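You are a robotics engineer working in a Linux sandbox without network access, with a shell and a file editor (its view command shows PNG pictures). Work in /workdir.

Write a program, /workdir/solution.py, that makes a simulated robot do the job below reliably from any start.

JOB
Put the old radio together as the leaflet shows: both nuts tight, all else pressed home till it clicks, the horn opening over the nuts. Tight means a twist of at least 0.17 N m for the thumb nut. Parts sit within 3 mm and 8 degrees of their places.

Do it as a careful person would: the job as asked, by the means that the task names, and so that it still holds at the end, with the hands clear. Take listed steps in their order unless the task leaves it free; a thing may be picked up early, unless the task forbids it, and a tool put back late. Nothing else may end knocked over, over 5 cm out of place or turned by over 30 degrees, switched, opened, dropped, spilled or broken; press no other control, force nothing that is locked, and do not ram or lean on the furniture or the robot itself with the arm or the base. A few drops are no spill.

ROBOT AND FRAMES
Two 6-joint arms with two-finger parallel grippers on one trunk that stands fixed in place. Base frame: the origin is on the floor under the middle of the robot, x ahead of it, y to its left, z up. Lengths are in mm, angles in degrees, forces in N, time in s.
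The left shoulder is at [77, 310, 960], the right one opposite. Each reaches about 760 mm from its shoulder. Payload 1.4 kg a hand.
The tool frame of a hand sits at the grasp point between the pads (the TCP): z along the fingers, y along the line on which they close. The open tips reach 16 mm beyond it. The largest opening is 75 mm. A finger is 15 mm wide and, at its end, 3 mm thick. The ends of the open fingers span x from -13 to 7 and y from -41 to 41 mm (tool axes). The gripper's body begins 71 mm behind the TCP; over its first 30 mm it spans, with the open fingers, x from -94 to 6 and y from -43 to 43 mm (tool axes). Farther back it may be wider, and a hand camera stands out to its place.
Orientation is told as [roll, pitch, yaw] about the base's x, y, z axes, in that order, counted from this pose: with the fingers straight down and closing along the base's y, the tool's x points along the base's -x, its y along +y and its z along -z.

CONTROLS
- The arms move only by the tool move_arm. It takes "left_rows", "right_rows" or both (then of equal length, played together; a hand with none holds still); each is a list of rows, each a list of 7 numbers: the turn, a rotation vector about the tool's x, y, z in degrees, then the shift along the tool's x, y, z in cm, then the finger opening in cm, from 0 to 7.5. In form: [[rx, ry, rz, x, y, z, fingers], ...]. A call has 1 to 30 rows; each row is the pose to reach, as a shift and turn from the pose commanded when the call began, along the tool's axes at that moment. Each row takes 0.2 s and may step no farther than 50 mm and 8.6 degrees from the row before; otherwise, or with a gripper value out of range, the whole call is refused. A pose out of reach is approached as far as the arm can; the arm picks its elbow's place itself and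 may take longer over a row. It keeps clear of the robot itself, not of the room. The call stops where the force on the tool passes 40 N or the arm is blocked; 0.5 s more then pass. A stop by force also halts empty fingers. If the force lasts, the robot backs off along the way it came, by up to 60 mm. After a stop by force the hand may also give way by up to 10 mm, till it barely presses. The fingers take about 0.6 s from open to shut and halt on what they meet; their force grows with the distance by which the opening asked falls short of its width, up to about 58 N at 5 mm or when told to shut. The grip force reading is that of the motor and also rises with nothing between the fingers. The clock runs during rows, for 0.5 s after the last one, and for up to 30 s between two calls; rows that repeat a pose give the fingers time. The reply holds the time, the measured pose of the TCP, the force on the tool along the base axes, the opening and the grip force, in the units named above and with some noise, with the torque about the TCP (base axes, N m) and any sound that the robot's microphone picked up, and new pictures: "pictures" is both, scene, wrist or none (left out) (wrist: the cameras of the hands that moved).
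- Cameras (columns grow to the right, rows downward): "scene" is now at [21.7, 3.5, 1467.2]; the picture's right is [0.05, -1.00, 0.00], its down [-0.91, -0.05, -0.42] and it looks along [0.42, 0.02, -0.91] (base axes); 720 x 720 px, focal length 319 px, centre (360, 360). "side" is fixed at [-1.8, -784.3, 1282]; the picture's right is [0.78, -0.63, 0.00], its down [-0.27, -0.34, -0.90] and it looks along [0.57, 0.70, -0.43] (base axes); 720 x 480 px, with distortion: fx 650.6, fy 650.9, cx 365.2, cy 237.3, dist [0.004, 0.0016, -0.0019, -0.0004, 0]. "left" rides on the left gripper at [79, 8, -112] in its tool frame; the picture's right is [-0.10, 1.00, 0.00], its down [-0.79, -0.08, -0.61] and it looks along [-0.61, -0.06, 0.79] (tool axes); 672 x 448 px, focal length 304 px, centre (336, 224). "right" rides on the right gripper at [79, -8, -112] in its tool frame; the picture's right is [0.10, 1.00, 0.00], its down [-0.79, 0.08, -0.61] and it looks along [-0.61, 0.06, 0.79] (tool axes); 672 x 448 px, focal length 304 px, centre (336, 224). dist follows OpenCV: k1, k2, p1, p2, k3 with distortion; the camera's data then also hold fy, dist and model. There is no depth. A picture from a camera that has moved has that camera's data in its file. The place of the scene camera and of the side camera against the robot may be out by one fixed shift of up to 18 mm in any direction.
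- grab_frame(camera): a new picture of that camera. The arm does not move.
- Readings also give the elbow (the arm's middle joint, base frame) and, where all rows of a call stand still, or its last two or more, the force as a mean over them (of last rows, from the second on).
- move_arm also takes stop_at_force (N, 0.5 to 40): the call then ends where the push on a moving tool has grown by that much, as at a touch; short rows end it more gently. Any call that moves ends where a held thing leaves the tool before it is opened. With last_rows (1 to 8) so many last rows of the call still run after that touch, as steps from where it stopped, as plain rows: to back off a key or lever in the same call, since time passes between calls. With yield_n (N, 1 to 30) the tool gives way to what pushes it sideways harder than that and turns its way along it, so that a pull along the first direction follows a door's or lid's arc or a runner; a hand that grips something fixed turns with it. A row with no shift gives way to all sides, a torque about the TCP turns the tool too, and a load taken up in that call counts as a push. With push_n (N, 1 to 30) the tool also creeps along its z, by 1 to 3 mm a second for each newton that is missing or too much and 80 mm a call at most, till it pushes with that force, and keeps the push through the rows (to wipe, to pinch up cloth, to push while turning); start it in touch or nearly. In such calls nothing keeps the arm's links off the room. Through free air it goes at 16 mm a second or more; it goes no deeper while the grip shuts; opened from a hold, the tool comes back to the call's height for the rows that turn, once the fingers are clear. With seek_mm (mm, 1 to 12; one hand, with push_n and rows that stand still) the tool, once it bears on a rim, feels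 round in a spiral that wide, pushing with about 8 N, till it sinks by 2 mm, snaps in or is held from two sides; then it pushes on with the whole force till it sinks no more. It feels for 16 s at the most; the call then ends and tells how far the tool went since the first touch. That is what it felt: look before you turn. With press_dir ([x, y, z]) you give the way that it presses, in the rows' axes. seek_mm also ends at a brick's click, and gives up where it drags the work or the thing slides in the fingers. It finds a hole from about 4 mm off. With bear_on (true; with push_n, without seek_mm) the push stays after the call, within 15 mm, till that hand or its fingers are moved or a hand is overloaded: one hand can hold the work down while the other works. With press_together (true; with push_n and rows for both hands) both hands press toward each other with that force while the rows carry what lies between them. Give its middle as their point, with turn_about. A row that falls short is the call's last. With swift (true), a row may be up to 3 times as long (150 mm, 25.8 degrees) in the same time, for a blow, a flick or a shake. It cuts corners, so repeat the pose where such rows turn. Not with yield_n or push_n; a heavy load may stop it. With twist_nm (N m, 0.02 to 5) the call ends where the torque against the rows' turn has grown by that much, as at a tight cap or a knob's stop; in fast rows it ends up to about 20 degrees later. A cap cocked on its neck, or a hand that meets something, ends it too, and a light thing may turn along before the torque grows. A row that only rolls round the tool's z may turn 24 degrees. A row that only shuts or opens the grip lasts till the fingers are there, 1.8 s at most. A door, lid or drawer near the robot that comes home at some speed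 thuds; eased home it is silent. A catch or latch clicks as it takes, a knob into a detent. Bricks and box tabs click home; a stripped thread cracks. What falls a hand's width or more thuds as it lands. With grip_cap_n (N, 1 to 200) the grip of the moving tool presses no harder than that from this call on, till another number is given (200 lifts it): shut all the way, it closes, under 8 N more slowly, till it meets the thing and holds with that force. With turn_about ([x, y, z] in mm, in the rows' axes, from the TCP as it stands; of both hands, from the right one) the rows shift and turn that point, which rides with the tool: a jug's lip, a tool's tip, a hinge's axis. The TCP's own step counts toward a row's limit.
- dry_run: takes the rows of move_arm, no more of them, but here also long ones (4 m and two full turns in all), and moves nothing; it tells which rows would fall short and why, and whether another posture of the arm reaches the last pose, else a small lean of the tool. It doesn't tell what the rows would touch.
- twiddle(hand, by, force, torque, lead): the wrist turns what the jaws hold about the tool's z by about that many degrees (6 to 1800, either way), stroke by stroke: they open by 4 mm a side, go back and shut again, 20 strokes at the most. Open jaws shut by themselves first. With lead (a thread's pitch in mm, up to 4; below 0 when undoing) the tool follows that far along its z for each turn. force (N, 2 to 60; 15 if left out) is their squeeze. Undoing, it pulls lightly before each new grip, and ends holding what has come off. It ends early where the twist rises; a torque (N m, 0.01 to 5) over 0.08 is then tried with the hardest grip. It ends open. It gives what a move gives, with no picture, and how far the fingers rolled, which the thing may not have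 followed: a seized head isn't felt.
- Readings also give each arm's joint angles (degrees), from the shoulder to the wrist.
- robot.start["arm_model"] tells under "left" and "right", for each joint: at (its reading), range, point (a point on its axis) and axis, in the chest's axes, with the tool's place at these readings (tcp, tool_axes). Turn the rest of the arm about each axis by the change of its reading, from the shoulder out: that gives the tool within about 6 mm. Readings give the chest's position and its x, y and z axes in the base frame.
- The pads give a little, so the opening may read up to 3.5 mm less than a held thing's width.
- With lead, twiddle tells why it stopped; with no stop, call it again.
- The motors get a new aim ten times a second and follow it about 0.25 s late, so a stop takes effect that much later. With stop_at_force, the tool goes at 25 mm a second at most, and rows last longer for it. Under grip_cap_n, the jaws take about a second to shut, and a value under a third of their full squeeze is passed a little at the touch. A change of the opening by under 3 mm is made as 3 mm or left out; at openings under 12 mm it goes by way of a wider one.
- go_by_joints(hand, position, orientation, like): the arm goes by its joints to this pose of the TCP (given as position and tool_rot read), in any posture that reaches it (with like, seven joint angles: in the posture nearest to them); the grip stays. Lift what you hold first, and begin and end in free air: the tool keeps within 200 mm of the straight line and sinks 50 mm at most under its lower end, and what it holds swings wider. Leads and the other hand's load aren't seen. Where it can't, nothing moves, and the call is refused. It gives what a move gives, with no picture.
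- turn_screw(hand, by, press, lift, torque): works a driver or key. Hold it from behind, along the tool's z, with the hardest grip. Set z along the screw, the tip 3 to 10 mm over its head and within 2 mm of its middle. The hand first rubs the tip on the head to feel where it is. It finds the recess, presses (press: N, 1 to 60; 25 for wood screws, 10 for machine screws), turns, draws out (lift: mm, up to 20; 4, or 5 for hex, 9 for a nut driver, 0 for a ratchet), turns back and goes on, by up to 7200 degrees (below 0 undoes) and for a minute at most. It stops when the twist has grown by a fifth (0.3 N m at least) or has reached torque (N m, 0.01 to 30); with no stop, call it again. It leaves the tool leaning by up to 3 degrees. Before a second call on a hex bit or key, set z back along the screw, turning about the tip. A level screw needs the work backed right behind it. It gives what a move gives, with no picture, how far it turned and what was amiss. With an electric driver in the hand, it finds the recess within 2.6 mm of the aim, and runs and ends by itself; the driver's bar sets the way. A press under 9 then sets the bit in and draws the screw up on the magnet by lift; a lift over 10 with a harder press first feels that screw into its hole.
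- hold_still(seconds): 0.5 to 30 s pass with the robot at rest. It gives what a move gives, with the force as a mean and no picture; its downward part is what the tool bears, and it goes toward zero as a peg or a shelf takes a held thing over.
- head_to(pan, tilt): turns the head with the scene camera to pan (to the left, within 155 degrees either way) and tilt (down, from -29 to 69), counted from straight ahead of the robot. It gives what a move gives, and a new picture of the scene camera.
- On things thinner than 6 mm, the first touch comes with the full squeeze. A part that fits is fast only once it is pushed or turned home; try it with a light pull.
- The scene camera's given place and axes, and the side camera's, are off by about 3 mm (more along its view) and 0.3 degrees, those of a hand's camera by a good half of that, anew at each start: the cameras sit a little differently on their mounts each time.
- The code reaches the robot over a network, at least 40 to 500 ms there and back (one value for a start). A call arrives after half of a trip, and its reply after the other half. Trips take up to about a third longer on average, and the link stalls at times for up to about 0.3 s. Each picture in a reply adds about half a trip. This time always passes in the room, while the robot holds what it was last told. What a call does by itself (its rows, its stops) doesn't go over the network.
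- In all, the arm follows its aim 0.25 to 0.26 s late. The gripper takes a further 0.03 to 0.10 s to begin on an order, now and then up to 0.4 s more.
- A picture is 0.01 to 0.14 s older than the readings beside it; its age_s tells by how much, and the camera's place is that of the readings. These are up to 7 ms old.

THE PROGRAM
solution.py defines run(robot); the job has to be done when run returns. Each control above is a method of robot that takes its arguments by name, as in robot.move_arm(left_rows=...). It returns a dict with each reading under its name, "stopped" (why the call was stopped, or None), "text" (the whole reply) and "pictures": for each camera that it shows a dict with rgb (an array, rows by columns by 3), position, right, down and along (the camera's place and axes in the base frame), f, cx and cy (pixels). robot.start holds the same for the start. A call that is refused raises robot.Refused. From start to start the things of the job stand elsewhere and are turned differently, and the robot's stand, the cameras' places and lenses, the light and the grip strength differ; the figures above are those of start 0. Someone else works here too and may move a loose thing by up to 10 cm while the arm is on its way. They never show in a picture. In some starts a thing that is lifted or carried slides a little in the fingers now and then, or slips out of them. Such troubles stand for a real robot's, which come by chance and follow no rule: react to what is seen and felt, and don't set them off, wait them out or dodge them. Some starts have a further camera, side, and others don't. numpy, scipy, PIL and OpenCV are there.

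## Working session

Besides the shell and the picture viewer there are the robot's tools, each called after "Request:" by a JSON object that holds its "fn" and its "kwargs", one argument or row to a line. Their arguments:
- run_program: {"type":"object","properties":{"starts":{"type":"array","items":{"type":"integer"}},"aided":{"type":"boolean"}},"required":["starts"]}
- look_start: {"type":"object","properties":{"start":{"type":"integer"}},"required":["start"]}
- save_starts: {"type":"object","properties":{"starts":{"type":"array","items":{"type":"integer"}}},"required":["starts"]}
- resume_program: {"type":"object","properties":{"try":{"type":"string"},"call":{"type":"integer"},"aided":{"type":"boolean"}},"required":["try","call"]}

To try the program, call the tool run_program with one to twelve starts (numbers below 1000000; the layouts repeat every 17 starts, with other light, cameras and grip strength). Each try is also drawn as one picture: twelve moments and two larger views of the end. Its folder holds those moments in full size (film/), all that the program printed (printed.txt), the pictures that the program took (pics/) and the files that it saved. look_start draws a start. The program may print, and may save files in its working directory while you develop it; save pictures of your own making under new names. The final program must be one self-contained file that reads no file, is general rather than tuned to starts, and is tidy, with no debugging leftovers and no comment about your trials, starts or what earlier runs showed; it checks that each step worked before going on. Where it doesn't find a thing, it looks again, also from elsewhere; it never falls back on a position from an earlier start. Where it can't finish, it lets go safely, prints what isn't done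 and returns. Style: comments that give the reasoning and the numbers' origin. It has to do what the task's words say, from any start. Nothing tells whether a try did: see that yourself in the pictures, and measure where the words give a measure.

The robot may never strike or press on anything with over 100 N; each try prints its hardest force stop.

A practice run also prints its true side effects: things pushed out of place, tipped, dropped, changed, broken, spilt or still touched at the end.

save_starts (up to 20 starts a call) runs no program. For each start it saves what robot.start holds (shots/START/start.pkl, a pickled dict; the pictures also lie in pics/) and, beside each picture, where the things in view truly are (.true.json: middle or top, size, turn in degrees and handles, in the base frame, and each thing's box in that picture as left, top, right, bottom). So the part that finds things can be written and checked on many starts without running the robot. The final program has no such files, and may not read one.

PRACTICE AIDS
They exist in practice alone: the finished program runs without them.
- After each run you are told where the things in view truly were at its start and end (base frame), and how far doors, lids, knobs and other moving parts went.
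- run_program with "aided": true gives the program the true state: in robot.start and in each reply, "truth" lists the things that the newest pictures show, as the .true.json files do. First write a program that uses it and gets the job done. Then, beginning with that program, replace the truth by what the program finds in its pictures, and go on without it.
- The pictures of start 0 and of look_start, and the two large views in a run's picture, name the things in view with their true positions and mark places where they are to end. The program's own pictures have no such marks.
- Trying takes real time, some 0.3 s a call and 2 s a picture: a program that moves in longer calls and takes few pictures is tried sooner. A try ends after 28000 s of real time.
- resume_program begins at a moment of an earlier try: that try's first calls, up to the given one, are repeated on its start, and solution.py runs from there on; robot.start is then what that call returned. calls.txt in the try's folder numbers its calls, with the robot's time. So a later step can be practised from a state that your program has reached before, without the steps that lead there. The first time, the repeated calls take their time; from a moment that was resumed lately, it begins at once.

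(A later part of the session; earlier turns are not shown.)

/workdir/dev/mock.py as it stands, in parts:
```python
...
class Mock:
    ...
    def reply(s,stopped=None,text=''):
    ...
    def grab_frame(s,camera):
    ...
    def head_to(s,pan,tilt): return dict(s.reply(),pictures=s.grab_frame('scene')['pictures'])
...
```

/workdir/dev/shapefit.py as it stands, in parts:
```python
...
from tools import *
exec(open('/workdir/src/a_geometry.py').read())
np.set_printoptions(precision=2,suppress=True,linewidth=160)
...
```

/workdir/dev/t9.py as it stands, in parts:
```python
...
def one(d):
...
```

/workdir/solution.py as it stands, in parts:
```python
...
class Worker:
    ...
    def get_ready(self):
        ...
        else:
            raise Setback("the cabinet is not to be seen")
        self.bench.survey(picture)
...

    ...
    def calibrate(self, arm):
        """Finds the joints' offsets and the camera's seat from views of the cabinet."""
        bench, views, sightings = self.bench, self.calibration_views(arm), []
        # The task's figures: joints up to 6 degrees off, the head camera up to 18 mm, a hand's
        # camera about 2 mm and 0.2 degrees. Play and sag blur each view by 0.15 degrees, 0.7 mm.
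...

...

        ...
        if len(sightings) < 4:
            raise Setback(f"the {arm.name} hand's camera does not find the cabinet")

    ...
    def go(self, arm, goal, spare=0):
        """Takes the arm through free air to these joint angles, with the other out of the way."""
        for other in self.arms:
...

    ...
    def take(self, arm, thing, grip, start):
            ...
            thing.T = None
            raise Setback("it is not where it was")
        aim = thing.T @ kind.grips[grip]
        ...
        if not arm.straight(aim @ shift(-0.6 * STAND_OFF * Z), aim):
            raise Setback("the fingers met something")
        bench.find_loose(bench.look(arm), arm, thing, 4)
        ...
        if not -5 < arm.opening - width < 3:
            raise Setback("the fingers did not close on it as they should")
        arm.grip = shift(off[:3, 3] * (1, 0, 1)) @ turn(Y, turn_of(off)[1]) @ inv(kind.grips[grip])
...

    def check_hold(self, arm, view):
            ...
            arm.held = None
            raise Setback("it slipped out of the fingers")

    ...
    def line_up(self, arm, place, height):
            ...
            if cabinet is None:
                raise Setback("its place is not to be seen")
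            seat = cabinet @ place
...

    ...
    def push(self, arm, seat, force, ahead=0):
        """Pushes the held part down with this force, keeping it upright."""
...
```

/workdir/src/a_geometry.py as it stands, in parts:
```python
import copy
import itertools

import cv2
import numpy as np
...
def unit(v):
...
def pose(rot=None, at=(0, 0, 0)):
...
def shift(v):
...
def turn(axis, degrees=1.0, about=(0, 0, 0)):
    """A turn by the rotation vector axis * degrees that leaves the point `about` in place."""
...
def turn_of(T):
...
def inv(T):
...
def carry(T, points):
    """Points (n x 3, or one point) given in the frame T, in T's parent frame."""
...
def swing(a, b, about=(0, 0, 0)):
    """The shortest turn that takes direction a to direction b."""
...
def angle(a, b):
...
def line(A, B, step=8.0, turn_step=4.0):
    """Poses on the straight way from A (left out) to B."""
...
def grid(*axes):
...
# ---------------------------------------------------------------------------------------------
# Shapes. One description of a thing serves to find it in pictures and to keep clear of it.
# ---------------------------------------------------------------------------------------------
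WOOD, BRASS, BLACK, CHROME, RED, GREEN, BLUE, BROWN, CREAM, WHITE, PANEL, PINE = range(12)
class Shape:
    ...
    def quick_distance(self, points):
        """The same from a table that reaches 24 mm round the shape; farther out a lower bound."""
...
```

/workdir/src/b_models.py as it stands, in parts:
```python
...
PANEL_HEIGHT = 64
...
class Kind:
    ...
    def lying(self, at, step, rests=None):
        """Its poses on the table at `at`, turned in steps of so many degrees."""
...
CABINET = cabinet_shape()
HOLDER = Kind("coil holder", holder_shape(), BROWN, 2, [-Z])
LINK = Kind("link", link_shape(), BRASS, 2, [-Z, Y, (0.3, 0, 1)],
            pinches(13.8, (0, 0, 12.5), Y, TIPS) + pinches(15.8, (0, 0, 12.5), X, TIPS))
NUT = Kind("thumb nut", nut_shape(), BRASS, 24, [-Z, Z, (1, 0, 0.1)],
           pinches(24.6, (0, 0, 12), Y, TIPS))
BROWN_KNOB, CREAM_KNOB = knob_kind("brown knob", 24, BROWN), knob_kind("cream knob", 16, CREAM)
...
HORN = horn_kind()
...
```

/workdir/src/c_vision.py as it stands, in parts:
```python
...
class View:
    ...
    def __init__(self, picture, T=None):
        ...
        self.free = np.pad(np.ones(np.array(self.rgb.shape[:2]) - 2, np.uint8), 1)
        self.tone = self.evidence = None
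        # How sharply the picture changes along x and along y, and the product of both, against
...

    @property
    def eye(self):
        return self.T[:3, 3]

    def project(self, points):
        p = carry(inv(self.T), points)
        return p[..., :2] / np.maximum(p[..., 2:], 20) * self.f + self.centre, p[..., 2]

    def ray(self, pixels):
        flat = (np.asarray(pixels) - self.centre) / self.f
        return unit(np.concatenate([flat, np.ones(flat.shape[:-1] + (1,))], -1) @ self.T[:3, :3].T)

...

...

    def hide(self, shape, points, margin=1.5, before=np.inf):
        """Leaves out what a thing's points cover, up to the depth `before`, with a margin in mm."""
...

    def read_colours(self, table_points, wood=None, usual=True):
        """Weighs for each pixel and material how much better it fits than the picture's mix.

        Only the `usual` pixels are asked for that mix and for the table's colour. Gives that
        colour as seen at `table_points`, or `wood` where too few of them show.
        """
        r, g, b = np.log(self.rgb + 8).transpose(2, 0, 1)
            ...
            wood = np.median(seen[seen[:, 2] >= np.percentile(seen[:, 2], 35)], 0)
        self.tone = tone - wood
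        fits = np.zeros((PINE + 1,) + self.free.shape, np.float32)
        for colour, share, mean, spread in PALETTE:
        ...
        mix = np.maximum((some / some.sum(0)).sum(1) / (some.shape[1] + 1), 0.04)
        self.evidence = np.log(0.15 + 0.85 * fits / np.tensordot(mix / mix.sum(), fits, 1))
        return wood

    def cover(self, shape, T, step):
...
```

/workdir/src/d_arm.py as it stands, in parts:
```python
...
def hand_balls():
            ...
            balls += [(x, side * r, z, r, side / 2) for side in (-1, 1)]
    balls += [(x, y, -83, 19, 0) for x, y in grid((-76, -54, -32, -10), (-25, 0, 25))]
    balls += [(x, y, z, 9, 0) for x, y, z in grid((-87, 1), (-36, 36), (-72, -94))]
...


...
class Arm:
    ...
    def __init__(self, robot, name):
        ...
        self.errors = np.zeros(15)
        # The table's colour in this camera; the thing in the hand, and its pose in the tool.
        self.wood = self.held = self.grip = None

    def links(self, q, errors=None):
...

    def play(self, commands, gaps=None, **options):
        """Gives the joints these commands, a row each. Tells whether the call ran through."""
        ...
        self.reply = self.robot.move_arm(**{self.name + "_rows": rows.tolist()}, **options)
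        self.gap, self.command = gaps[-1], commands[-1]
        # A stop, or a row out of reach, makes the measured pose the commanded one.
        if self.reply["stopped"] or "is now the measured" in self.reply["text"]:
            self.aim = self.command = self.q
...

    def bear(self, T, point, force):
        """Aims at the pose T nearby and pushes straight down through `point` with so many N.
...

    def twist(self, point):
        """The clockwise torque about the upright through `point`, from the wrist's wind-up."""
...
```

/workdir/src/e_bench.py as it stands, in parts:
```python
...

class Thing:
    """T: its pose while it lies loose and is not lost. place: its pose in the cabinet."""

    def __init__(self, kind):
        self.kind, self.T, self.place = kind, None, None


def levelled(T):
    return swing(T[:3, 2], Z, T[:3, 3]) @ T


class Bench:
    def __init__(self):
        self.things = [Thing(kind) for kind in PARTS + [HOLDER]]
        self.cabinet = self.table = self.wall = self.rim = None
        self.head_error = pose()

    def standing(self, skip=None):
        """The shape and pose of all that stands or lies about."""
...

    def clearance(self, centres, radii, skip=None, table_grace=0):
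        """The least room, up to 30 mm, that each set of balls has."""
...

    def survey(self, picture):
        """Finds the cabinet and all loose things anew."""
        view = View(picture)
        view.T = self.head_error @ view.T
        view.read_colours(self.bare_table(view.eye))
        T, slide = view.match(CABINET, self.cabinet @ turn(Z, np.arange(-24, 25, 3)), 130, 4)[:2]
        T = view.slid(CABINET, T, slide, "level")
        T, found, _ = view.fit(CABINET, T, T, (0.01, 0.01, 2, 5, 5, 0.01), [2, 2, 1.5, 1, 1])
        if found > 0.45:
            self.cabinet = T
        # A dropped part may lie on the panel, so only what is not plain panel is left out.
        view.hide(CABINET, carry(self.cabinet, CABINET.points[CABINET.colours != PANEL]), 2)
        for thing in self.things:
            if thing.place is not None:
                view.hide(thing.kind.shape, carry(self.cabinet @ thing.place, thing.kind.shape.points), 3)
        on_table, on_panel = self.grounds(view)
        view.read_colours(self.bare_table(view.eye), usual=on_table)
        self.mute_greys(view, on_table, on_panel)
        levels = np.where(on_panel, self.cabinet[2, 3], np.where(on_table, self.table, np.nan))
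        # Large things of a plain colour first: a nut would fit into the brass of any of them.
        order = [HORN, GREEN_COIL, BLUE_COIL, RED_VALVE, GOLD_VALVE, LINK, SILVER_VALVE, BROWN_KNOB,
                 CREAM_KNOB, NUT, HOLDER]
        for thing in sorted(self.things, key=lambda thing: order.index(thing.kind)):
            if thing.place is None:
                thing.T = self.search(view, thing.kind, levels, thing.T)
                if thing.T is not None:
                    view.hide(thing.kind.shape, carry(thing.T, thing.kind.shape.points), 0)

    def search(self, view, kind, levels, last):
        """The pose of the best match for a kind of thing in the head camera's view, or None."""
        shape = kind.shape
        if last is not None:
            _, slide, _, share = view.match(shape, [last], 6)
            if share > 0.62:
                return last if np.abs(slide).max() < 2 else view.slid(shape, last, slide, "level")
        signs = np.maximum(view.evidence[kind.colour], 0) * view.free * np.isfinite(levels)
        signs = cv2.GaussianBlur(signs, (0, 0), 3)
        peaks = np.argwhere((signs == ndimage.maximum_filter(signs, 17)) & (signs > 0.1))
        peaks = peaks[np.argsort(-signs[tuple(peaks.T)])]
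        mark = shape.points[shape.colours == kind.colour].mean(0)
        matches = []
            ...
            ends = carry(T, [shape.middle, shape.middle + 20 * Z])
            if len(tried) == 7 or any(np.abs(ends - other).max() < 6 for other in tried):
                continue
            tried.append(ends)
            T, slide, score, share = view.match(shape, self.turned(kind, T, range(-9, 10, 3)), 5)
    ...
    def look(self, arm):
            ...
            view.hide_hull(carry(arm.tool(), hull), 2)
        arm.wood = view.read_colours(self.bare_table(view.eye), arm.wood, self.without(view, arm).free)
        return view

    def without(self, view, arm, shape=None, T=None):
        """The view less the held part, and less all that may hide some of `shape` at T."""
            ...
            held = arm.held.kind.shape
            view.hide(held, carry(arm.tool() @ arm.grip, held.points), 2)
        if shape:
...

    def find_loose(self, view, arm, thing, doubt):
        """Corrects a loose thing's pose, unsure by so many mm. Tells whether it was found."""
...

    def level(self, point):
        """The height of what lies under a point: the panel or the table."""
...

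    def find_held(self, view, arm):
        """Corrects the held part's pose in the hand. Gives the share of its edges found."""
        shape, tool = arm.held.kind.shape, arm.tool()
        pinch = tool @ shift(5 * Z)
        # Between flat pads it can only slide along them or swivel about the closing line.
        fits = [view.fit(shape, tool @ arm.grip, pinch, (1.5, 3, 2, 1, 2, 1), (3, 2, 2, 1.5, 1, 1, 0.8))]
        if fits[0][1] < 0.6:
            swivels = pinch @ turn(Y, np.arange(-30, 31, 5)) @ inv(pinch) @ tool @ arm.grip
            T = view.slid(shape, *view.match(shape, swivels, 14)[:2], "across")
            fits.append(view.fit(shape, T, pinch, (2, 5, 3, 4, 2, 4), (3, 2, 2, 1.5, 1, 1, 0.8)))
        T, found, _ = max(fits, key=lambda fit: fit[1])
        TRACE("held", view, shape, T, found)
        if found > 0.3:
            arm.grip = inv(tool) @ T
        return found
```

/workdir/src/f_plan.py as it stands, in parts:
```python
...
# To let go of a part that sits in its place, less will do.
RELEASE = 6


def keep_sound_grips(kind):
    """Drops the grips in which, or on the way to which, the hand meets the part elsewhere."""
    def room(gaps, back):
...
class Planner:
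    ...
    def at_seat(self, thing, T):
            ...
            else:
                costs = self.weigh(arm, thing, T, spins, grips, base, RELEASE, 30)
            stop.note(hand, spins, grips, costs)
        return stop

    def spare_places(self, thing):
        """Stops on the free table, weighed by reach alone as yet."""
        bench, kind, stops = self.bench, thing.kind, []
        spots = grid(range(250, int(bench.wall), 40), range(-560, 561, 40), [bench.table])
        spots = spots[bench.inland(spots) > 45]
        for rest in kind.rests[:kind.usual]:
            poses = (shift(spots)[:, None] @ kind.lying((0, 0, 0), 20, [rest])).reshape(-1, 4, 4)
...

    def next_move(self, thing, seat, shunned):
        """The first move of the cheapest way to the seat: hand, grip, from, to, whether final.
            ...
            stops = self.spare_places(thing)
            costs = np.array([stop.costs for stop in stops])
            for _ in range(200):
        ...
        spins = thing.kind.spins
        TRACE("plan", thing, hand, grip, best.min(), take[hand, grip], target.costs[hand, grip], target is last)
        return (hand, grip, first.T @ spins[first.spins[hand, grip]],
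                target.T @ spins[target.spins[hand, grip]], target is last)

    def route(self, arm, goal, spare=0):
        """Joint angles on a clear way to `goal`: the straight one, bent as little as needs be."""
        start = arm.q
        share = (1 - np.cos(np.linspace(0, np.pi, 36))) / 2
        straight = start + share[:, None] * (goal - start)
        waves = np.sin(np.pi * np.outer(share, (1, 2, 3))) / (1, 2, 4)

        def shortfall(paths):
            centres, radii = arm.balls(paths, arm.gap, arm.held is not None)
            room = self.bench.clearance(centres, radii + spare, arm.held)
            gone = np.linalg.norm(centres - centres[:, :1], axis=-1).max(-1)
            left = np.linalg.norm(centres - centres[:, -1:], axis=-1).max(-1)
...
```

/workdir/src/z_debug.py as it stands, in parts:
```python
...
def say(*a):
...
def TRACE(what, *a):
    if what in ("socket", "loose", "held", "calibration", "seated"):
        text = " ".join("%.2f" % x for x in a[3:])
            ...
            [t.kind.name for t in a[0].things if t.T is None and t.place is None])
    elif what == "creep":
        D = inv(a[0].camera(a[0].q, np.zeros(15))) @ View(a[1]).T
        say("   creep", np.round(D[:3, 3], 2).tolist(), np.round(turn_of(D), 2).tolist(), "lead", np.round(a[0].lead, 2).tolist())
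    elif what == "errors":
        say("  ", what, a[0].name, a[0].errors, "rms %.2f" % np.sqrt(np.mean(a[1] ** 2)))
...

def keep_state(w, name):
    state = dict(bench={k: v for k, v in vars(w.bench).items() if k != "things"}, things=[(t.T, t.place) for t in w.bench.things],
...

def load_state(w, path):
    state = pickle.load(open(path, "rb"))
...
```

```bash
cd /workdir; cp -r src /tmp/src_bak2; python - <<'E'
import re
def sub(path, old, new, count=1):
    s=open(path).read(); assert old in s, (path, old[:60]); open(path,'w').write(s.replace(old,new,count))
def between(path, a, b, new):
    s=open(path).read(); i=s.index(a); j=s.index(b,i) if b else len(s); open(path,'w').write(s[:i]+new+s[j:])
sub('src/a_geometry.py','import copy\nimport itertools\n','import copy\nimport itertools\nfrom collections import namedtuple\n')
# ---- arm
p='src/d_arm.py'
sub(p,"    balls += [(x, y, -83, 19, 0)","    balls += [(-88, side * 12, -64, 12, side / 2) for side in (-1, 1)]\n    balls += [(x, y, -83, 19, 0)")
sub(p,'''        # The table's colour in this camera; the thing in the hand, and its pose in the tool.
        self.wood = self.held = self.grip = None
''','''        # The table's colour in this camera; the thing in the hand, its pose in the tool as it was
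        # taken or has slid to, and that pose as last seen.
        self.wood = self.held = self.anchor = self.grip = None
        self.heard = ""
''')
sub(p,'''        self.gap, self.command = gaps[-1], commands[-1]
''','''        self.gap, self.command = gaps[-1], commands[-1]
        self.heard += str(self.reply.get("heard", ""))
''')
between(p,"    def bear(self","    def twist(self",'''    def wound(self, q, force, point=None):
        """The command that pushes straight down with so many N while the joints stand at q.

        A plain move downward would fold the soft wrist and shove the part sideways. So each joint
        is wound up by just the torque that this force, through `point` of the tool, asks of it.
        """
        tools = self.tool(q[..., None, :] + np.vstack([np.zeros(6), 0.01 * np.eye(6)]))
        z = carry(tools, np.zeros(3) if point is None else point)[..., 2] / 1000
        return q - force * (z[..., 1:] - z[..., :1]) / np.radians(0.01) / STIFFNESS

    def bear(self, T, force):
        """Aims the held part at the pose T nearby and pushes it down along the upright."""
        self.aim = self.joints(T @ inv(self.grip))
        wound = np.clip(self.wound(self.aim, force, self.grip[:3, 3]),
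                        JOINTS_LOW - (0, 0, 8, 0, 0, 0), JOINTS_HIGH)
        return self.play(self.paced(np.linspace(self.command, wound, 10), 0.5))

    def couple(self, force):
        """The torque on the held part beyond that of this push. Readings are good to 0.15 N m."""
        lever = (self.part[:3, 3] - self.tool()[:3, 3]) / 1000
        torque = self.reply[self.name + "_wrist_torque"] - np.cross(lever, force * Z)
        return torque - np.clip(torque, -0.15, 0.15)

''')
sub(p,'''    def play(self, commands''','''    @property
    def part(self):
        """The held part's pose."""
        return self.tool() @ self.grip

    @property
    def loaded(self):
        """No grip is narrower than 13 mm, and the pads give by 3.5 mm at most."""
        return self.held is not None and self.opening > 8

    def play(self, commands''')
# ---- bench
p='src/e_bench.py'
between(p,"class Thing:","def levelled",'''class Thing:
    """T: its pose while it lies loose and is not lost. place: its pose in the cabinet.

    mistakes: points at which the head camera took something else for it.
    """

    def __init__(self, kind):
        self.kind, self.T, self.place, self.mistakes = kind, None, None, []

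    @property
    def middle(self):
        return carry(self.T, self.kind.shape.middle)


''')
between(p,"    def survey(self, picture):","        signs = np.maximum(",'''    def survey(self, picture):
        """Finds the cabinet and all loose things anew."""
        view = View(picture)
        view.T = self.head_error @ view.T
        view.read_colours(self.bare_table(view.eye))
        T, slide = view.match(CABINET, self.cabinet @ turn(Z, np.arange(-24, 25, 3)), 130, 4)[:2]
        T = view.slid(CABINET, T, slide, "level")
        T, found, _ = view.fit(CABINET, T, T, (0.01, 0.01, 2, 5, 5, 0.01), [2, 2, 1.5, 1, 1])
        # The arms are calibrated on the cabinet's first pose, so only a real move counts.
        if found > 0.45 and np.abs(carry(T @ inv(self.cabinet), carry(T, STUD_AND_CORNER))
                                   - carry(T, STUD_AND_CORNER)).max() > 3:
            self.cabinet = T
        self.find_things(view, [thing for thing in self.things if thing.place is None])

    def find_things(self, view, things):
        """Looks for these things all over the table and the panel."""
        view.hide(CABINET, carry(self.cabinet, CABINET.points[CABINET.colours != PANEL]), 2)
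        for thing in self.things:
            if thing not in things and self.pose_of(thing) is not None:
                view.hide(thing.kind.shape, carry(self.pose_of(thing), thing.kind.shape.points), 3)
        on_table, on_panel = self.grounds(view)
        view.read_colours(self.bare_table(view.eye), view.wood, on_table)
        self.mute_greys(view, on_table, on_panel)
        levels = np.where(on_panel, self.cabinet[2, 3], np.where(on_table, self.table, np.nan))
        # Large things of a plain colour first: a nut would fit into the brass of any of them.
        order = [HORN, GREEN_COIL, BLUE_COIL, RED_VALVE, GOLD_VALVE, LINK, SILVER_VALVE, BROWN_KNOB,
                 CREAM_KNOB, NUT, HOLDER]
        # What still lies where it did comes before all that, so that no twin is taken for it.
        sought = [thing for thing in things if not self.stayed(view, thing)]
        for thing in things:
            if thing not in sought:
                view.hide(thing.kind.shape, carry(thing.T, thing.kind.shape.points), 0)
        for thing in sorted(sought, key=lambda thing: order.index(thing.kind)):
            thing.T = self.search(view, thing, levels)
            if thing.T is not None:
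                view.hide(thing.kind.shape, carry(thing.T, thing.kind.shape.points), 0)

    @staticmethod
    def stayed(view, thing):
        if thing.T is None:
            return False
        _, slide, _, share = view.match(thing.kind.shape, [thing.T], 6)
        if share > 0.55 and np.abs(slide).max() > 2:
            thing.T = view.slid(thing.kind.shape, thing.T, slide, "level")
        return share > 0.55

    def search(self, view, thing, levels):
        """The pose of the best match for a thing, or None."""
        kind, shape = thing.kind, thing.kind.shape
''')
sub(p,'''        # The arms are calibrated on the cabinet's first pose, so only a real move counts.
        if found > 0.45 and np.abs(carry(T @ inv(self.cabinet), carry(T, STUD_AND_CORNER))
                                   - carry(T, STUD_AND_CORNER)).max() > 3:
''','''        # The arms are calibrated on the cabinet's first pose, so only a real move counts.
        moved = carry(T, CABINET.sparse) - carry(self.cabinet, CABINET.sparse)
        if found > 0.45 and np.abs(moved).max() > 3:
''')
sub(p,'''            if len(tried) == 7 or any(np.abs(ends - other).max() < 6 for other in tried):
                continue
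''','''            if (len(tried) == 7 or any(np.abs(ends - other).max() < 6 for other in tried)
                    or any(np.abs(ends[0] - point).max() < 20 for point in thing.mistakes)):
                continue
''')
between(p,"    def standing(self","    def clearance",'''    def pose_of(self, thing):
        return thing.T if thing.place is None else self.cabinet @ thing.place

    def standing(self, skip=None):
        """The shape and pose of all that stands or lies about."""
        return [(CABINET, self.cabinet)] + [
            (thing.kind.shape, self.pose_of(thing)) for thing in self.things
            if thing is not skip and self.pose_of(thing) is not None]

    def neighbours(self, thing, within):
        """The loose things that lie within about so many mm of this one, the nearest first."""
        def apart(other):
            points = carry(inv(thing.T) @ other.T, other.kind.shape.sparse)
            return thing.kind.shape.quick_distance(points).min()

        others = [other for other in self.things if other is not thing and other.T is not None]
        return sorted([other for other in others if apart(other) < within], key=apart)

''')
sub(p,"arm.wood = view.read_colours(self.bare_table(view.eye), arm.wood, self.without(view, arm).free)\n",
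      "view.read_colours(self.bare_table(view.eye), arm.wood, self.without(view, arm).free)\n        arm.wood = view.wood\n        TRACE(\"look\", self, arm)\n")
sub(p,"view.hide(held, carry(arm.tool() @ arm.grip, held.points), 2)","view.hide(held, carry(arm.part, held.points), 2)")
between(p,"    def find_loose(","    def level(",'''    def find_loose(self, view, arm, thing, roughly_known):
        """Corrects a loose thing's pose. Tells whether it was found."""
        kind, shape = thing.kind, thing.kind.shape
        view = self.without(view, arm, shape, thing.T)
        self.mute_greys(view, *self.grounds(view))

        def settled(T, spread, odds=1.0):
            T, score = view.hunt(shape, T, shift(carry(T, shape.middle)), spread)
            T, found, _ = view.fit(shape, T, shift(carry(T, shape.middle)),
                                   np.minimum(spread, (1, 1, 1, 0.7, 0.7, 0.7)), (1, 1, 0.8))
            share = view.match(shape, [T], 0)[3]
            TRACE("loose", view, shape, T, found, share, score)
            return odds * score, found, share, T

        # The head camera is good to 6 mm. Two views of a hand's camera agree within 2 mm.
        fits = [settled(thing.T, (0.3, 0.3, 6, 6, 6, 0.3) if roughly_known else (0.3, 0.3, 1.5, 2, 2, 1.5))]
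        if roughly_known and fits[0][1] < 0.75:
            # It may lie another way than the head camera thought, or lean on a neighbour.
            middle = carry(fits[0][3], shape.middle)
            for k, rest in enumerate(kind.rests):
                poses = kind.lying([*middle[:2], self.level(middle)], 10, [rest])
                T = view.slid(shape, *view.match(shape, poses, 25)[:2], "level")
                fits.append(settled(T, (0.3, 0.3, 5, 4, 4, 0.3), 0.9 if k < kind.usual else 0.75))
            fits.append(settled(max(fits, key=lambda fit: fit[0])[3], (8, 8, 4, 4, 4, 5), 0.75))
        _, found, share, T = max(fits, key=lambda fit: fit[0])
        if found < 0.75 and found + share < 1:
            return False
        thing.T = T
        return True

''')
between(p,"    def find_held(",None,'''    def find_held(self, view, arm):
        """Corrects the held part's pose in the hand. Gives the share of its edges found."""
        shape, tool, view = arm.held.kind.shape, arm.tool(), copy.copy(view)
        self.mute_greys(view, *self.grounds(view))
        for other, at in self.standing():
            # A colour tells nothing where it would show without the part, as at its own socket.
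            for colour in np.intersect1d(other.colours, shape.colours):
                behind = view.covered(other, carry(at, other.points[other.colours == colour]), 2)
                view.evidence[colour][behind] = np.minimum(view.evidence[colour][behind], 0)
        pinch = tool @ shift(5 * Z)

        def settled(T, spread):
            T, found, _ = view.fit(shape, T, pinch, spread, (2, 1.5, 1, 1, 0.8))
            score = view.weigh(shape, T, pose()[None])[0]
            TRACE("held", view, shape, T, found, score)
            return score, found, T

        score, found, T = settled(tool @ arm.anchor, (1, 1.5, 1, 1, 0.5, 1))
        if found < 0.8:
            # Between flat pads it can only slide along them or swivel about the closing line.
            slid = settled(view.hunt(shape, T, pinch, (2, 10, 2, 4, 0.7, 4))[0], [0.7] * 6)
            if slid[0] > score + 0.1 * abs(score) + 2 and slid[1] > found + 0.08:
                _, found, T = slid
                TRACE("slid", inv(tool @ arm.anchor) @ T)
                arm.anchor = inv(tool) @ T
        arm.grip = inv(tool) @ T
        return found
''')
# ---- vision
p='src/c_vision.py'
between(p,"    def hide(self","    def read_colours",'''    def covered(self, shape, points, margin, before=np.inf):
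        """The pixels that a thing's points cover, up to the depth `before`, with a margin in mm."""
        pixels, depth = self.project(points)
        some = (depth > 20) & (depth < before) & (self.at(self.free + 1, pixels) > 0)
        covered = np.zeros_like(self.free)
        if some.any():
            covered[tuple(np.round(pixels[some]).astype(int).T[::-1])] = 1
            scale = self.f / max(np.median(depth[some]), 60)
            size = 2 * int(round((margin + 0.5 * shape.fine) * scale)) + 1
            covered = cv2.dilate(covered, np.ones((size, size)))
        return covered > 0

    def hide(self, shape, points, margin, before=np.inf):
        self.free[self.covered(shape, points, margin, before)] = 0

''')
sub(p,'''        Only the `usual` pixels are asked for that mix and for the table's colour. Gives that
        colour as seen at `table_points`, or `wood` where too few of them show.
''','''        Only the `usual` pixels are asked for that mix and for the table's colour. That colour is
        read at `table_points`; where too few of them show, `wood` stands for it.
''')
sub(p,"        self.tone = tone - wood\n","        self.wood, self.tone = wood, tone - wood\n")
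sub(p,"fits, 1))\n        return wood\n","fits, 1))\n")
sub(p,"self.tone = self.evidence = None","self.wood = self.tone = self.evidence = None")
# ---- planner
p='src/f_plan.py'
sub(p,"RELEASE = 6\n",'''RELEASE = 6

# One carry of a thing: by which arm and grip, from which pose to which, and whether that is its seat.
Move = namedtuple("Move", "thing arm grip start end final")
''')
sub(p,'''                costs = self.weigh(arm, thing, T, spins, grips, base, RELEASE, 30)
            stop.note''','''                costs = self.weigh(arm, thing, T, spins, grips, base, RELEASE, 30)
                # The joints need room to wind up for the push, and the less of that the better.
                some = np.isfinite(costs)
                q = arm.joints(T @ kind.spins[spins[some]] @ kind.grips[grips[some]])
                wound = arm.wound(q, 8 if kind is LINK else 24)
                costs[some] += np.abs(wound - q).max(1) / 20 + np.maximum(-arm.slack(wound), 0)
            stop.note''')
sub(p,'''    def spare_places(self, thing):
        """Stops on the free table, weighed by reach alone as yet."""
        bench, kind, stops = self.bench, thing.kind, []
        spots = grid(range(250, int(bench.wall), 40), range(-560, 561, 40), [bench.table])
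        spots = spots[bench.inland(spots) > 45]
''','''    def spare_places(self, thing, away_from):
        """Stops on the free table, weighed by reach alone as yet."""
        bench, kind, stops = self.bench, thing.kind, []
        spots = grid(range(250, int(bench.wall), 40), range(-560, 561, 40), [bench.table])
        spots = spots[bench.inland(spots) > 45]
        if away_from:
            spots = spots[np.linalg.norm(spots - away_from.middle, axis=1) > 110 + kind.shape.radius]
''')
between(p,"    def next_move(","            costs = np.array([stop.costs",'''    def next_move(self, thing, shunned, away_from=None):
        """The first move of the cheapest way to the thing's seat, or None.

        shunned:   an extra cost for each hand and grip, for those that went wrong before.
        away_from: another thing; this one is then only to be moved out of that one's way.
        """
        seat = self.bench.cabinet @ SEATS[self.bench.things.index(thing)]
        first, last = self.on_table(thing, thing.T), self.at_seat(thing, seat)
        take, fit = first.costs + shunned, last.costs + shunned
        best, target = take + fit + (np.inf if away_from else 0), last
        stops = self.spare_places(thing, away_from) if best.min() > 9 and take.min() < np.inf else []
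        if stops:
''')
between(p,"        TRACE(\"plan\"","    def route(",'''        TRACE("plan", thing, hand, grip, best.min(), take[hand, grip], target.costs[hand, grip], target is last)
        return Move(thing, self.arms[hand], grip, first.T @ spins[first.spins[hand, grip]],
                    target.T @ spins[target.spins[hand, grip]], target is last)

    def hindrances(self, thing):
        """The neighbours without which the thing would be much easier to take, the worst first."""
        costs, now = {}, self.on_table(thing, thing.T).costs.min()
        for other in self.bench.neighbours(thing, 90):
            if other.kind is not HOLDER:
                T, other.T = other.T, None
                costs[other] = self.on_table(thing, thing.T).costs.min()
                other.T = T
        return sorted([other for other in costs if costs[other] < now - 5 or now == np.inf], key=costs.get)

''')
E
cat > src/g_work.py <<'E'


# ---------------------------------------------------------------------------------------------
# The work.
# ---------------------------------------------------------------------------------------------

# A part finds its hole from a good mm off, and the cameras aim about as well. So it is tried at
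# the points of a honeycomb round the aim, the nearest first.
SPOTS = np.vstack([(0, 0)] + [
    radius * carry(turn(Z, first + np.array([0, 180, 60, 240, 120, 300])), X)[:, :2]
    for radius, first in ((1.7, 0), (2.9, 30), (3.4, 0))])
# It hovers this far over the rim and is sent this far past it.
HOVER, PLUNGE = 3, 8.5


class Worker:
    def __init__(self, robot):
        self.robot, self.bench = robot, Bench()
        self.arms = [Arm(robot, "left"), Arm(robot, "right")]
        self.planner = Planner(self.bench, self.arms)

    # ----- Getting ready

    def get_ready(self):
        for arm in self.arms:
            # The hands start high above the table and only draw farther off.
            arm.travel(np.linspace(arm.q, arm.parked, 30))
        for pan, tilt in [(0, 56), (0, 45), (15, 62), (-15, 62)]:
            picture = self.robot.head_to(pan=pan, tilt=tilt)["pictures"]["scene"]
            if self.bench.first_sight(picture):
                break
        else:
            raise Setback("the cabinet is not to be seen")
        self.bench.survey(picture)
        TRACE("survey", self.bench, picture)
        for arm in self.arms:
            self.calibrate(arm)

    def viewpoints(self, arm, centre, nearest, farthest, aside=0):
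        """Joint angles, well clear of everything, at which the hand's camera looks at `centre`.

        Gives also by how many degrees each line of sight slants.
        """
        yaw, tilt, lean, aside, far = self.planner.random.uniform(
            (-130, -60, -30, -aside, nearest), (130, 40, 30, aside, farthest), (3000, 5)).T
        tools = turn(Z, yaw) @ turn(Y, tilt) @ turn(X, lean) @ FINGERS_DOWN
        # It is to show 18 degrees off the picture's middle, where the fingers do not hide it.
        sight = carry(tools, carry(turn(Y, -20), Z))
        tools[:, :3, 3] = (centre + np.outer(aside, Y) - sight * far[:, None]
                           - carry(tools, arm.mount[:3, 3]))
        q, slant = arm.joints(tools), angle(sight, -Z)
        some = (arm.slack(q) > 8) & (slant < 60)
        centres, radii = arm.balls(q[some], 75)
        some[some] = self.bench.clearance(centres, radii + 20) > 20
        return q[some], slant[some]

    def calibrate(self, arm):
        """Finds the joints' offsets and the camera's seat from views of the cabinet."""
        bench, sightings = self.bench, []
        views = self.viewpoints(arm, bench.cabinet[:3, 3], 220, 340, 80)[0]
        # The task's figures: joints up to 6 degrees off, the head camera up to 18 mm, a hand's
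        # camera about 2 mm and 0.2 degrees. Play and sag blur each view by 0.15 degrees, 0.7 mm.
        spread, start = np.repeat([3.0, 12, 2, 0.2], (6, 3, 3, 3)), arm.errors.copy()
        blur = np.diag(np.repeat([0.15, 0.7], 3) ** 2)

        def miss(errors, q, camera):
            off = inv(arm.camera(q, errors)) @ camera
            return np.concatenate([turn_of(off), off[..., :3, 3]], -1)

        def misses(errors):
            return np.concatenate([(errors - start) / spread] + [
                root @ miss(errors, q, camera) for q, camera, root in sightings])

        unsure = np.diag(spread ** 2)
        for _ in range(min(16, len(views))):
            slopes = np.stack([miss(arm.errors + 0.1 * step, views, arm.camera(views)) / 0.1
                               for step in np.eye(15)], -1)
            doubts = slopes @ unsure @ np.swapaxes(slopes, 1, 2)
            # The view that tells the most is next, if it is not far to go.
            k = np.argmax(np.linalg.slogdet(doubts + blur)[1] - np.abs(views - arm.q).max(1) / 60)
            goal, views = views[k], np.delete(views, k, 0)
            degrees = np.clip(2 * np.sqrt(np.diag(doubts[k])[:3].max()), 0.6, 4.5)
            try:
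                self.go(arm, goal, spare=5 * degrees)
            except Setback:
                continue
            view = bench.look(arm)
            T, found, weight = bench.find_cabinet(view, arm, degrees)
            TRACE("calibration", view, CABINET, T, found, degrees)
            if found > 0.7:
                root = np.linalg.inv(np.linalg.cholesky(np.linalg.inv(weight) + blur))
                sightings.append((arm.q, bench.cabinet @ inv(T) @ view.T, root))
                solution = least_squares(misses, arm.errors, loss="soft_l1", f_scale=2)
                arm.errors, unsure = solution.x, np.linalg.inv(solution.jac.T @ solution.jac)
                TRACE("errors", arm, solution.fun[15:])
            if len(sightings) == 7:
                return
        if len(sightings) < 4:
            raise Setback(f"the {arm.name} hand's camera does not find the cabinet")

    # ----- Moving

    def go(self, arm, goal, spare=0):
        """Takes the arm through free air to these joint angles, with the other out of the way."""
        for other in self.arms:
            if other is not arm:
                self.park(other)
        if arm.slack(goal) < -3:
            raise Setback("it is out of reach")
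        if not arm.travel(self.planner.route(arm, goal, spare)):
            raise Setback("the arm was stopped on its way")

    def park(self, arm):
        if np.abs(arm.q - arm.parked).max() > 3:
            if not arm.travel(self.planner.route(arm, arm.parked)):
                raise Setback("the arm was stopped on its way back")

    @staticmethod
    def edge_along(arm, way):
        """Shifts the hand by `way`, or by as much of it as is within reach."""
        path = arm.joints(line(arm.tool(), shift(way) @ arm.tool(), 4))
        some = np.logical_and.accumulate(arm.slack(path) > min(-3, arm.slack(arm.q) - 1))
        if some.any():
            arm.travel(path[some], 0.4)

    # ----- Finding

    def survey(self):
        for arm in self.arms:
            self.park(arm)
        picture = self.robot.grab_frame(camera="scene")["pictures"]["scene"]
        self.bench.survey(picture)
        TRACE("survey", self.bench, picture)

    def look_at(self, point, far):
        """A steep view of a point from about so far off, by the hand better placed for it."""
        best = (np.inf, None, None)
        for arm in self.arms:
            views, slants = self.viewpoints(arm, point, far - 20, far + 30)
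            costs = slants / 12 + np.abs(views - arm.q).max(1) / 50 - arm.side * point[1] / 200
            if len(views) and costs.min() < best[0]:
                best = (costs.min(), arm, views[costs.argmin()])
        _, arm, goal = best
        if arm is None:
            raise Setback("no hand's camera gets a view of it")
        self.go(arm, goal)
        return arm, self.bench.look(arm)

    def inspect(self, thing):
        """Takes a close look at a thing and its neighbours. Tells whether it is really there."""
        arm, view = self.look_at(thing.middle, 195 + 1.2 * thing.kind.shape.radius)
        for other in self.bench.neighbours(thing, 45):
            self.bench.find_loose(view, arm, other, True)
        return self.bench.find_loose(view, arm, thing, True)

    def look_around(self, thing):
        """Seeks a thing with the hands' cameras, which see behind what the head's cannot."""
        for x, y in grid((40, -160), (0, 300, -300)):
            try:
                view = self.look_at(self.bench.cabinet[:3, 3] + (x, y, -PANEL_HEIGHT), 330)[1]
            except Setback:
                continue
            self.bench.find_things(view, [thing])
            if thing.T is not None:
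                return

    def locate(self, thing):
        """Makes sure where a thing lies now: someone may have moved it, or it may have fallen."""
        for attempt in range(5):
            self.survey()
            if thing.T is None:
                self.look_around(thing)
            if thing.T is None:
                if not thing.mistakes:
                    break
                thing.mistakes = []
            elif self.inspect(thing):
                return
            else:
                # The first miss may mean that it has been moved only just now.
                thing.mistakes += [thing.middle] * (attempt > 0)
                thing.T = None
        raise Setback("it is not to be found")

    # ----- Taking and laying down

    def take(self, move):
        bench, arm, thing, kind = self.bench, move.arm, move.thing, move.thing.kind
        width, grip = kind.widths[move.grip], kind.grips[move.grip]
        thing.T, arm.gap = move.start, width + ROOM
        self.go(arm, arm.joints(move.start @ grip @ shift(-STAND_OFF * Z)))
        if not bench.find_loose(bench.look(arm), arm, thing, False):
            raise Setback("it is not where it was")
        aim = thing.T @ grip
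        TRACE("take", thing, inv(move.start @ grip) @ aim)
        # The joints' play swallows small corrections, so a poor arrival is made again from 12 mm.
        for back in (0.6 * STAND_OFF, 12):
            ran = arm.straight(aim @ shift(-back * Z), aim)
            off = inv(arm.tool()) @ aim
            TRACE("at grip", thing, off)
            if not ran or np.linalg.norm(off[:3, 3] * (1, 0.5, 1)) < 1.5:
                break
        if not ran or np.linalg.norm(off[:3, 3] * (1, 0.5, 1)) > 3.5:
            raise Setback("the fingers met something")
        arm.fingers(0)
        TRACE("gripped", arm, thing, width)
        if not -5 < arm.opening - width < 3:
            arm.fingers(width + ROOM)
            raise Setback("the fingers did not close on it as they should")
        # The pads bring it to their middle and square to them; the rest of the miss remains.
        arm.anchor = arm.grip = shift(off[:3, 3] * (1, 0, 1)) @ turn(Y, turn_of(off)[1]) @ inv(grip)
        arm.held, arm.taken, thing.T = thing, (thing.T, arm.tool()), None
        self.edge_along(arm, LIFT * Z)
        self.check_hold(arm)

    def check_hold(self, arm):
        """Looks how the part sits in the hand. Gives the view."""
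        if not arm.loaded:
            raise Setback("it slipped out of the fingers")
        view = self.bench.look(arm)
        self.bench.find_held(view, arm)
        return view

    def lay_down(self, arm, end, planned):
        """Lays the held part at `end`. `planned` is the tool's pose for that if it has not slid."""
        bench, thing = self.bench, arm.held
        self.go(arm, arm.joints(shift(LIFT * Z) @ planned))
        self.check_hold(arm)
        level, tool = bench.level(carry(end, thing.kind.shape.middle)), end @ inv(arm.grip)
        q = arm.joints(tool)
        if arm.slack(q) < -2 or bench.clearance(*arm.balls(q, arm.opening + ROOM)) < -2:
            # It has slid too far for that, and is let go of where it first touches.
            lowest = carry(planned @ arm.grip, thing.kind.shape.points)[:, 2].min()
            tool = shift(max(level - lowest, -2) * Z) @ planned
        # The table's height is known to some 1.5 mm.
        arm.straight(shift(-1.5 * Z) @ tool, speed=0.25, free=False)
        TRACE("laid", arm, arm.part @ inv(end), arm.command - arm.q)
        self.let_go(arm, ROOM)
        thing.T = end
        self.edge_along(arm, -STAND_OFF * arm.tool()[:3, 2])

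    @staticmethod
    def let_go(arm, room):
        arm.fingers(arm.opening + 2 + room)
        arm.held = None

    def recover(self):
        """After a setback: puts back what is held, and draws the hands off."""
        for arm in self.arms:
            if arm.loaded:
                self.edge_along(arm, LIFT * Z)
                self.lay_down(arm, *arm.taken)
            elif self.bench.clearance(*arm.balls(arm.q, arm.opening)) < 15:
                self.edge_along(arm, -STAND_OFF * arm.tool()[:3, 2])
            arm.held = None

    # ----- Fitting

    @staticmethod
    def dip(arm, seat, rim, spot, depth):
        """Brings the held part over its seat, `spot` beside it, and lowers it past the rim."""
        part, wrist = arm.part, arm.links(arm.q)[1]
        ahead = unit((seat[:3, 3] - wrist[:3, 3]) * (1, 1, 0))
        # A part that misses is swept ahead as the wrist folds, so it starts a little short.
        over = shift((spot[0] - 0.5) * ahead + spot[1] * np.cross(Z, ahead) + (rim + HOVER) * Z) @ seat
        # The swing joint has 2 mm of backlash, so it always comes in from the same side.
        aside = shift(3 * unit(np.cross(Z, seat[:3, 3] - arm.base))) @ over
        raised = shift(max(over[2, 3] - part[2, 3], 0) * Z) @ part
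        poses = [line(part, raised, 3), line(raised, aside, 3, 2), [aside], line(aside, over, 1.5), [over]]
        if depth:
            poses += [line(over, shift(-(HOVER + depth) * Z) @ over, 2)]
        path = arm.reaching(np.concatenate(poses) @ inv(arm.grip))
        if not arm.follow(np.vstack([path, path[-1]]), free=not depth):
            raise Setback("the hand was stopped over the seat")

    def line_up(self, arm, place, rim):
        """Brings the held part just over its place. Gives that place as the hand sees it."""
        for _ in range(4):
            cabinet = self.bench.find_socket(self.check_hold(arm), arm, place[:3, 3])
            if cabinet is None:
                raise Setback("its place is not to be seen")
            seat = cabinet @ place
            if arm.held.kind.round:
                # Only its axis matters, so the hand need not turn about that.
                seat = pose(swing(arm.part[:3, 2], seat[:3, 2])[:3, :3] @ arm.part[:3, :3], seat[:3, 3])
            miss = inv(shift((rim + HOVER) * Z) @ seat) @ arm.part
            TRACE("line up", arm, miss, inv(self.bench.cabinet) @ cabinet)
            q = arm.joints(shift(np.outer((0, rim), Z)) @ seat @ inv(arm.grip))
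            if self.bench.clearance(*arm.balls(q, arm.opening)).min() < -4:
                raise Setback("it sits so in the fingers that they would hit the radio")
            if np.linalg.norm(miss[:3, 3]) < 3 and np.linalg.norm(turn_of(miss)) < 2:
                break
            self.dip(arm, seat, rim, (0, 0), 0)
        return seat

    def thread(self, arm, place, rim):
        """Gets the held part into its hole or onto its pin. Gives its seat as it was felt."""
        for k, spot in enumerate(SPOTS):
            if k % 4 == 0:
                if k:
                    self.dip(arm, seat, rim, (0, 0), 0)
                seat = self.line_up(arm, place, rim)
                TRACE("lined up", self, arm, seat, k)
            self.dip(arm, seat, rim, spot, PLUNGE)
            TRACE("dip", arm, seat, rim, spot)
            # On the rim the readings still sink by a good third of the plunge, as the arm gives.
            if (arm.part - seat)[2, 3] < rim - 0.65 * PLUNGE:
                arm.bear(pose(seat[:3, :3], [*arm.part[:2, 3], max(seat[2, 3], arm.part[2, 3] - 6)]), 3)
                TRACE("light", arm, seat, rim, spot)
                if (arm.part - seat)[2, 3] < rim - 0.75 * PLUNGE:
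                    return pose(seat[:3, :3], [*arm.part[:2, 3], seat[2, 3]])
        raise Setback("it did not find its hole")

    @staticmethod
    def press_home(arm, seat, clicks):
        """Pushes harder and harder till it clicks. The task names 6 to 30 N."""
        for force in (6, 11, 16, 21, 26, 31, 36) if clicks else (6,):
            if "snap" in arm.heard or not arm.bear(seat, force):
                break
            TRACE("push", arm, seat, force)
            # A part that is held askew jams, so the hand gives way to the couple on it.
            seat = turn(2 * arm.couple(force), 1, seat[:3, 3]) @ seat
        for force in (3, 0):
            arm.bear(seat, force)
        TRACE("push", arm, seat, 0)
        if clicks and "snap" not in arm.heard:
            raise Setback("it did not click")

    def fit_in(self, move):
        bench, arm, thing = self.bench, move.arm, move.thing
        place, rim = inv(bench.cabinet) @ move.end, DEPTHS[bench.things.index(thing)]
        self.go(arm, arm.joints(shift((rim + 14) * Z) @ move.end @ inv(thing.kind.grips[move.grip]) ))
        arm.heard = ""
        if thing.kind is NUT:
            self.screw_on(arm, place, rim)
        else:
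            self.press_home(arm, self.thread(arm, place, rim), clicks=thing.kind is not LINK)
            self.let_go(arm, RELEASE)
            self.edge_along(arm, -30 * arm.tool()[:3, 2])
        thing.place = place
        TRACE("fitted", self, arm, thing)

    def mount(self, thing):
        """Gets one part from wherever it lies into its place. Tells whether that worked."""
        shunned, setbacks = {kind: np.zeros((2, len(kind.grips))) for kind in PARTS}, 0
        for _ in range(16):
            move = None
            try:
                self.recover()
                self.locate(thing)
                for other in self.planner.hindrances(thing):
                    move = move or self.planner.next_move(other, shunned[other.kind], thing)
                move = move or self.planner.next_move(thing, shunned[thing.kind])
                if move is None:
                    raise Setback("no hand can take it as it lies")
                self.take(move)
                if move.final:
                    self.fit_in(move)
                    return True
                self.lay_down(move.arm, move.end, move.end @ move.thing.kind.grips[move.grip])
            except Setback as setback:
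                print(f"{thing.kind.name}: {setback}")
                TRACE("SETBACK", setback)
                setbacks += 1 if move else 3
                if setbacks > 7:
                    break
                if move:
                    # The next try is to differ from this one.
                    grips = move.thing.kind.grips
                    off = inv(grips[move.grip]) @ grips
                    unlike = np.linalg.norm(off[:, :3, 3], axis=1) / 20 + np.linalg.norm(turn_of(off), axis=1) / 25
                    shunned[move.thing.kind][self.arms.index(move.arm)] += 1.5 * np.exp(-unlike)
        return False
E
python - <<'E'
p='/workdir/src/g_work.py';s=open(p).read()
s=s.replace("@ move.end @ inv(thing.kind.grips[move.grip]) ))","@ move.end @ thing.kind.grips[move.grip]))")
open(p,'w').write(s)
p='/workdir/src/d_arm.py';s=open(p).read()
s=s.replace('''        self.wood = self.held = self.anchor = self.grip = None
        self.heard = ""
''','''        self.wood = self.held = self.anchor = self.grip = None
        # The poses of part and tool when it was taken, and the sounds since they were last asked.
        self.taken, self.heard = None, ""
''')
open(p,'w').write(s)
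p='/workdir/src/z_debug.py';s=open(p).read()
s=s.replace('''    elif what == "creep":
        D = inv(a[0].camera(a[0].q, np.zeros(15))) @ View(a[1]).T
        say("   creep", np.round(D[:3, 3], 2).tolist(), np.round(turn_of(D), 2).tolist(), "lead", np.round(a[0].lead, 2).tolist())
''','''    elif what == "look":
        os.makedirs("looks", exist_ok=True)
        spy = a[1].robot
        pickle.dump(dict(_state(a[0], [a[1]]), hand=a[1].name, reply={k: v for k, v in a[1].reply.items() if k != "pictures"}, truth=spy.last.get("truth"),
                         picture=dict(spy.last["pictures"][a[1].name], rgb=cv2.imencode(".jpg", spy.last["pictures"][a[1].name]["rgb"][:, :, ::-1], [1, 98, cv2.IMWRITE_JPEG_SAMPLING_FACTOR, cv2.IMWRITE_JPEG_SAMPLING_FACTOR_444])[1])),
                    open("looks/%04d.pkl" % spy.n, "wb"))
        say("   look", spy.n)
    elif what in ("dip", "light", "push"):
        arm, seat, r = a[0], a[1], a[0].reply
        say("   ", what, a[2:] if what == "push" else a[3], "->", (arm.part - seat)[:3, 3] - (0 if what == "push" else a[2] * Z), "turn", turn_of(arm.part @ inv(seat)), "F", r[arm.name + "_ft_force"], "T", r[arm.name + "_wrist_torque"], "lag", arm.command - arm.q, arm.heard)
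    elif what == "lined up":
        say("  lined up: tilt %.0f" % angle(a[1].tool()[:3, 2], -Z), "eye", (inv(a[0].bench.cabinet) @ a[1].camera(a[1].q))[:3, 3] - (inv(a[0].bench.cabinet) @ a[2])[:3, 3], "gap", a[1].opening)
        if not a[3]:
            keep_state(a[0], "lined%d" % a[0].bench.things.index(a[1].held))
    elif what == "fitted":
        w, arm, thing = a
        view = w.bench.look(arm)
        cab = w.bench.find_socket(view, arm, thing.place[:3, 3])
        if cab is not None:
            seat = cab @ thing.place
            T, found, _ = view.fit(thing.kind.shape, seat, seat, (2, 2, 2, 2, 2, 4), (3, 3, 2, 2, 1, 1, 1))
            TRACE("seated", view, thing.kind.shape, T, found)
            say("FITTED", thing.kind.name, "rel", _six(inv(seat) @ T), "truth", _truth_off(w, thing))
        keep_state(w, "done%d" % w.bench.things.index(thing))
''')
i=s.index('def keep_state');j=s.index('def load_state')
s=s[:i]+'''def _state(bench, arms):
    return dict(bench={k: v for k, v in vars(bench).items() if k != "things"}, things=[(t.T, t.place) for t in bench.things],
                arms=[dict(errors=a.errors, gap=a.gap, aim=a.aim, command=a.command, wood=a.wood, grip=a.grip, anchor=a.anchor, taken=a.taken, held=bench.things.index(a.held) if a.held else None) for a in arms])


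def _truth_off(w, thing):
    word = thing.kind.name.split()[-1]
    truth = w.robot.last.get("truth") or []
    return [(t["centre"], t["yaw"], t["tilt"]) for t in truth if word in t["name"] and np.linalg.norm((np.array(t["centre"]) - (w.bench.cabinet @ thing.place)[:3, 3])[:2]) < 30]


def keep_state(w, name):
    pickle.dump(_state(w.bench, w.arms), open("state_%s.pkl" % name, "wb"))
    say("STATE", name, "call", w.robot.n)


'''+s[j:]
open(p,'w').write(s)
E
cat > dev/x5.py <<'E'


def screw_on(self, arm, place, rim):
    seat = self.line_up(arm, place, rim)
    TRACE("lined up", self, arm, seat, 0)
    self.recover()
    raise KeyboardInterrupt


Worker.screw_on = screw_on


def run(robot):
    w = Worker(Spy(robot))
    w.get_ready()
    keep_state(w, "ready")
    for n, thing in enumerate(w.bench.things[:12]):
        if n == 2:
            continue
        say("STEP", n, thing.kind.name)
        try:
            say("RESULT", n, w.mount(thing))
        except KeyboardInterrupt:
            pass
    w.recover()
    w.survey()
E
dev/build.sh dev/x5.py; cat dev/t9.py; (time python dev/mock.py 22) 2>&1 | tail -20
```

```text
2108 solution.py
import os;os.environ['OMP_NUM_THREADS']='1';os.environ['OPENBLAS_NUM_THREADS']='1'
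exec(open('/workdir/dev/lib.py').read());from par import pmap
LAST=[]
def TRACE(*a): LAST[:]=a
print({k.name:len(k.grips) for k in PARTS})
B=pickle.load(open('dev/benches.pkl','rb'))
class R: start=None
def tilt(T): return angle(T[:3,2],-Z)*(1 if T[2,0]<0 else -1)
def one(d):
    b=Bench();b.cabinet,b.table,b.wall,b.rim,Ts=B[d]
    for th,T in zip(b.things,Ts): th.T=T
    arms=[Arm(R,'left'),Arm(R,'right')]
    for a in arms: a.errors[8]=b.table-740
    P=Planner(b,arms);s=d[-8:]+' cab %s\n'%b.cabinet[:2,3]
    for th,seat in zip(b.things,SEATS):
        s+='  %-12s'%th.kind.name
        for k in range(4):
            t0=time.time();m=P.next_move(th,b.cabinet@seat,0);dt=time.time()-t0
            if m is None:
                s+=' NONE take %.1f fit %.1f'%(P.on_table(th,th.T).costs.min(),P.at_seat(th,b.cabinet@seat).costs.min());break
            hand,g,A,E,final=m;G=th.kind.grips[g]
            s+=' [%s w%.0f %+.0f>%+.0f c%.1f(%.1f,%.1f) %.1fs]'%('LR'[hand],th.kind.widths[g],tilt(A@G),tilt(E@G),*LAST[4:7],dt)
            th.T=E
            if final: break
        th.T=None;th.place=seat;s+='\n'
    print(s,flush=True)
pmap(one,[d for d in B if len(sys.argv)==1 or d[-2:] in sys.argv[1:]])
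Traceback (most recent call last):
  File "/workdir/dev/mock.py", line 71, in <module>
    runpy.run_path('/workdir/solution.py')['run'](m)
    ~~~~~~~~~~~~~~~~~~~~~~~~~~~~~~~~~~~~~~~~~~~~~^^^
  File "/workdir/solution.py", line 2097, in run
    w.get_ready()
    ~~~~~~~~~~~^^
  File "/workdir/solution.py", line 1617, in get_ready
    raise Setback("the cabinet is not to be seen")
<run_path>.Setback: the cabinet is not to be seen

real	0m15.079s
user	0m13.829s
sys	0m0.856s
```

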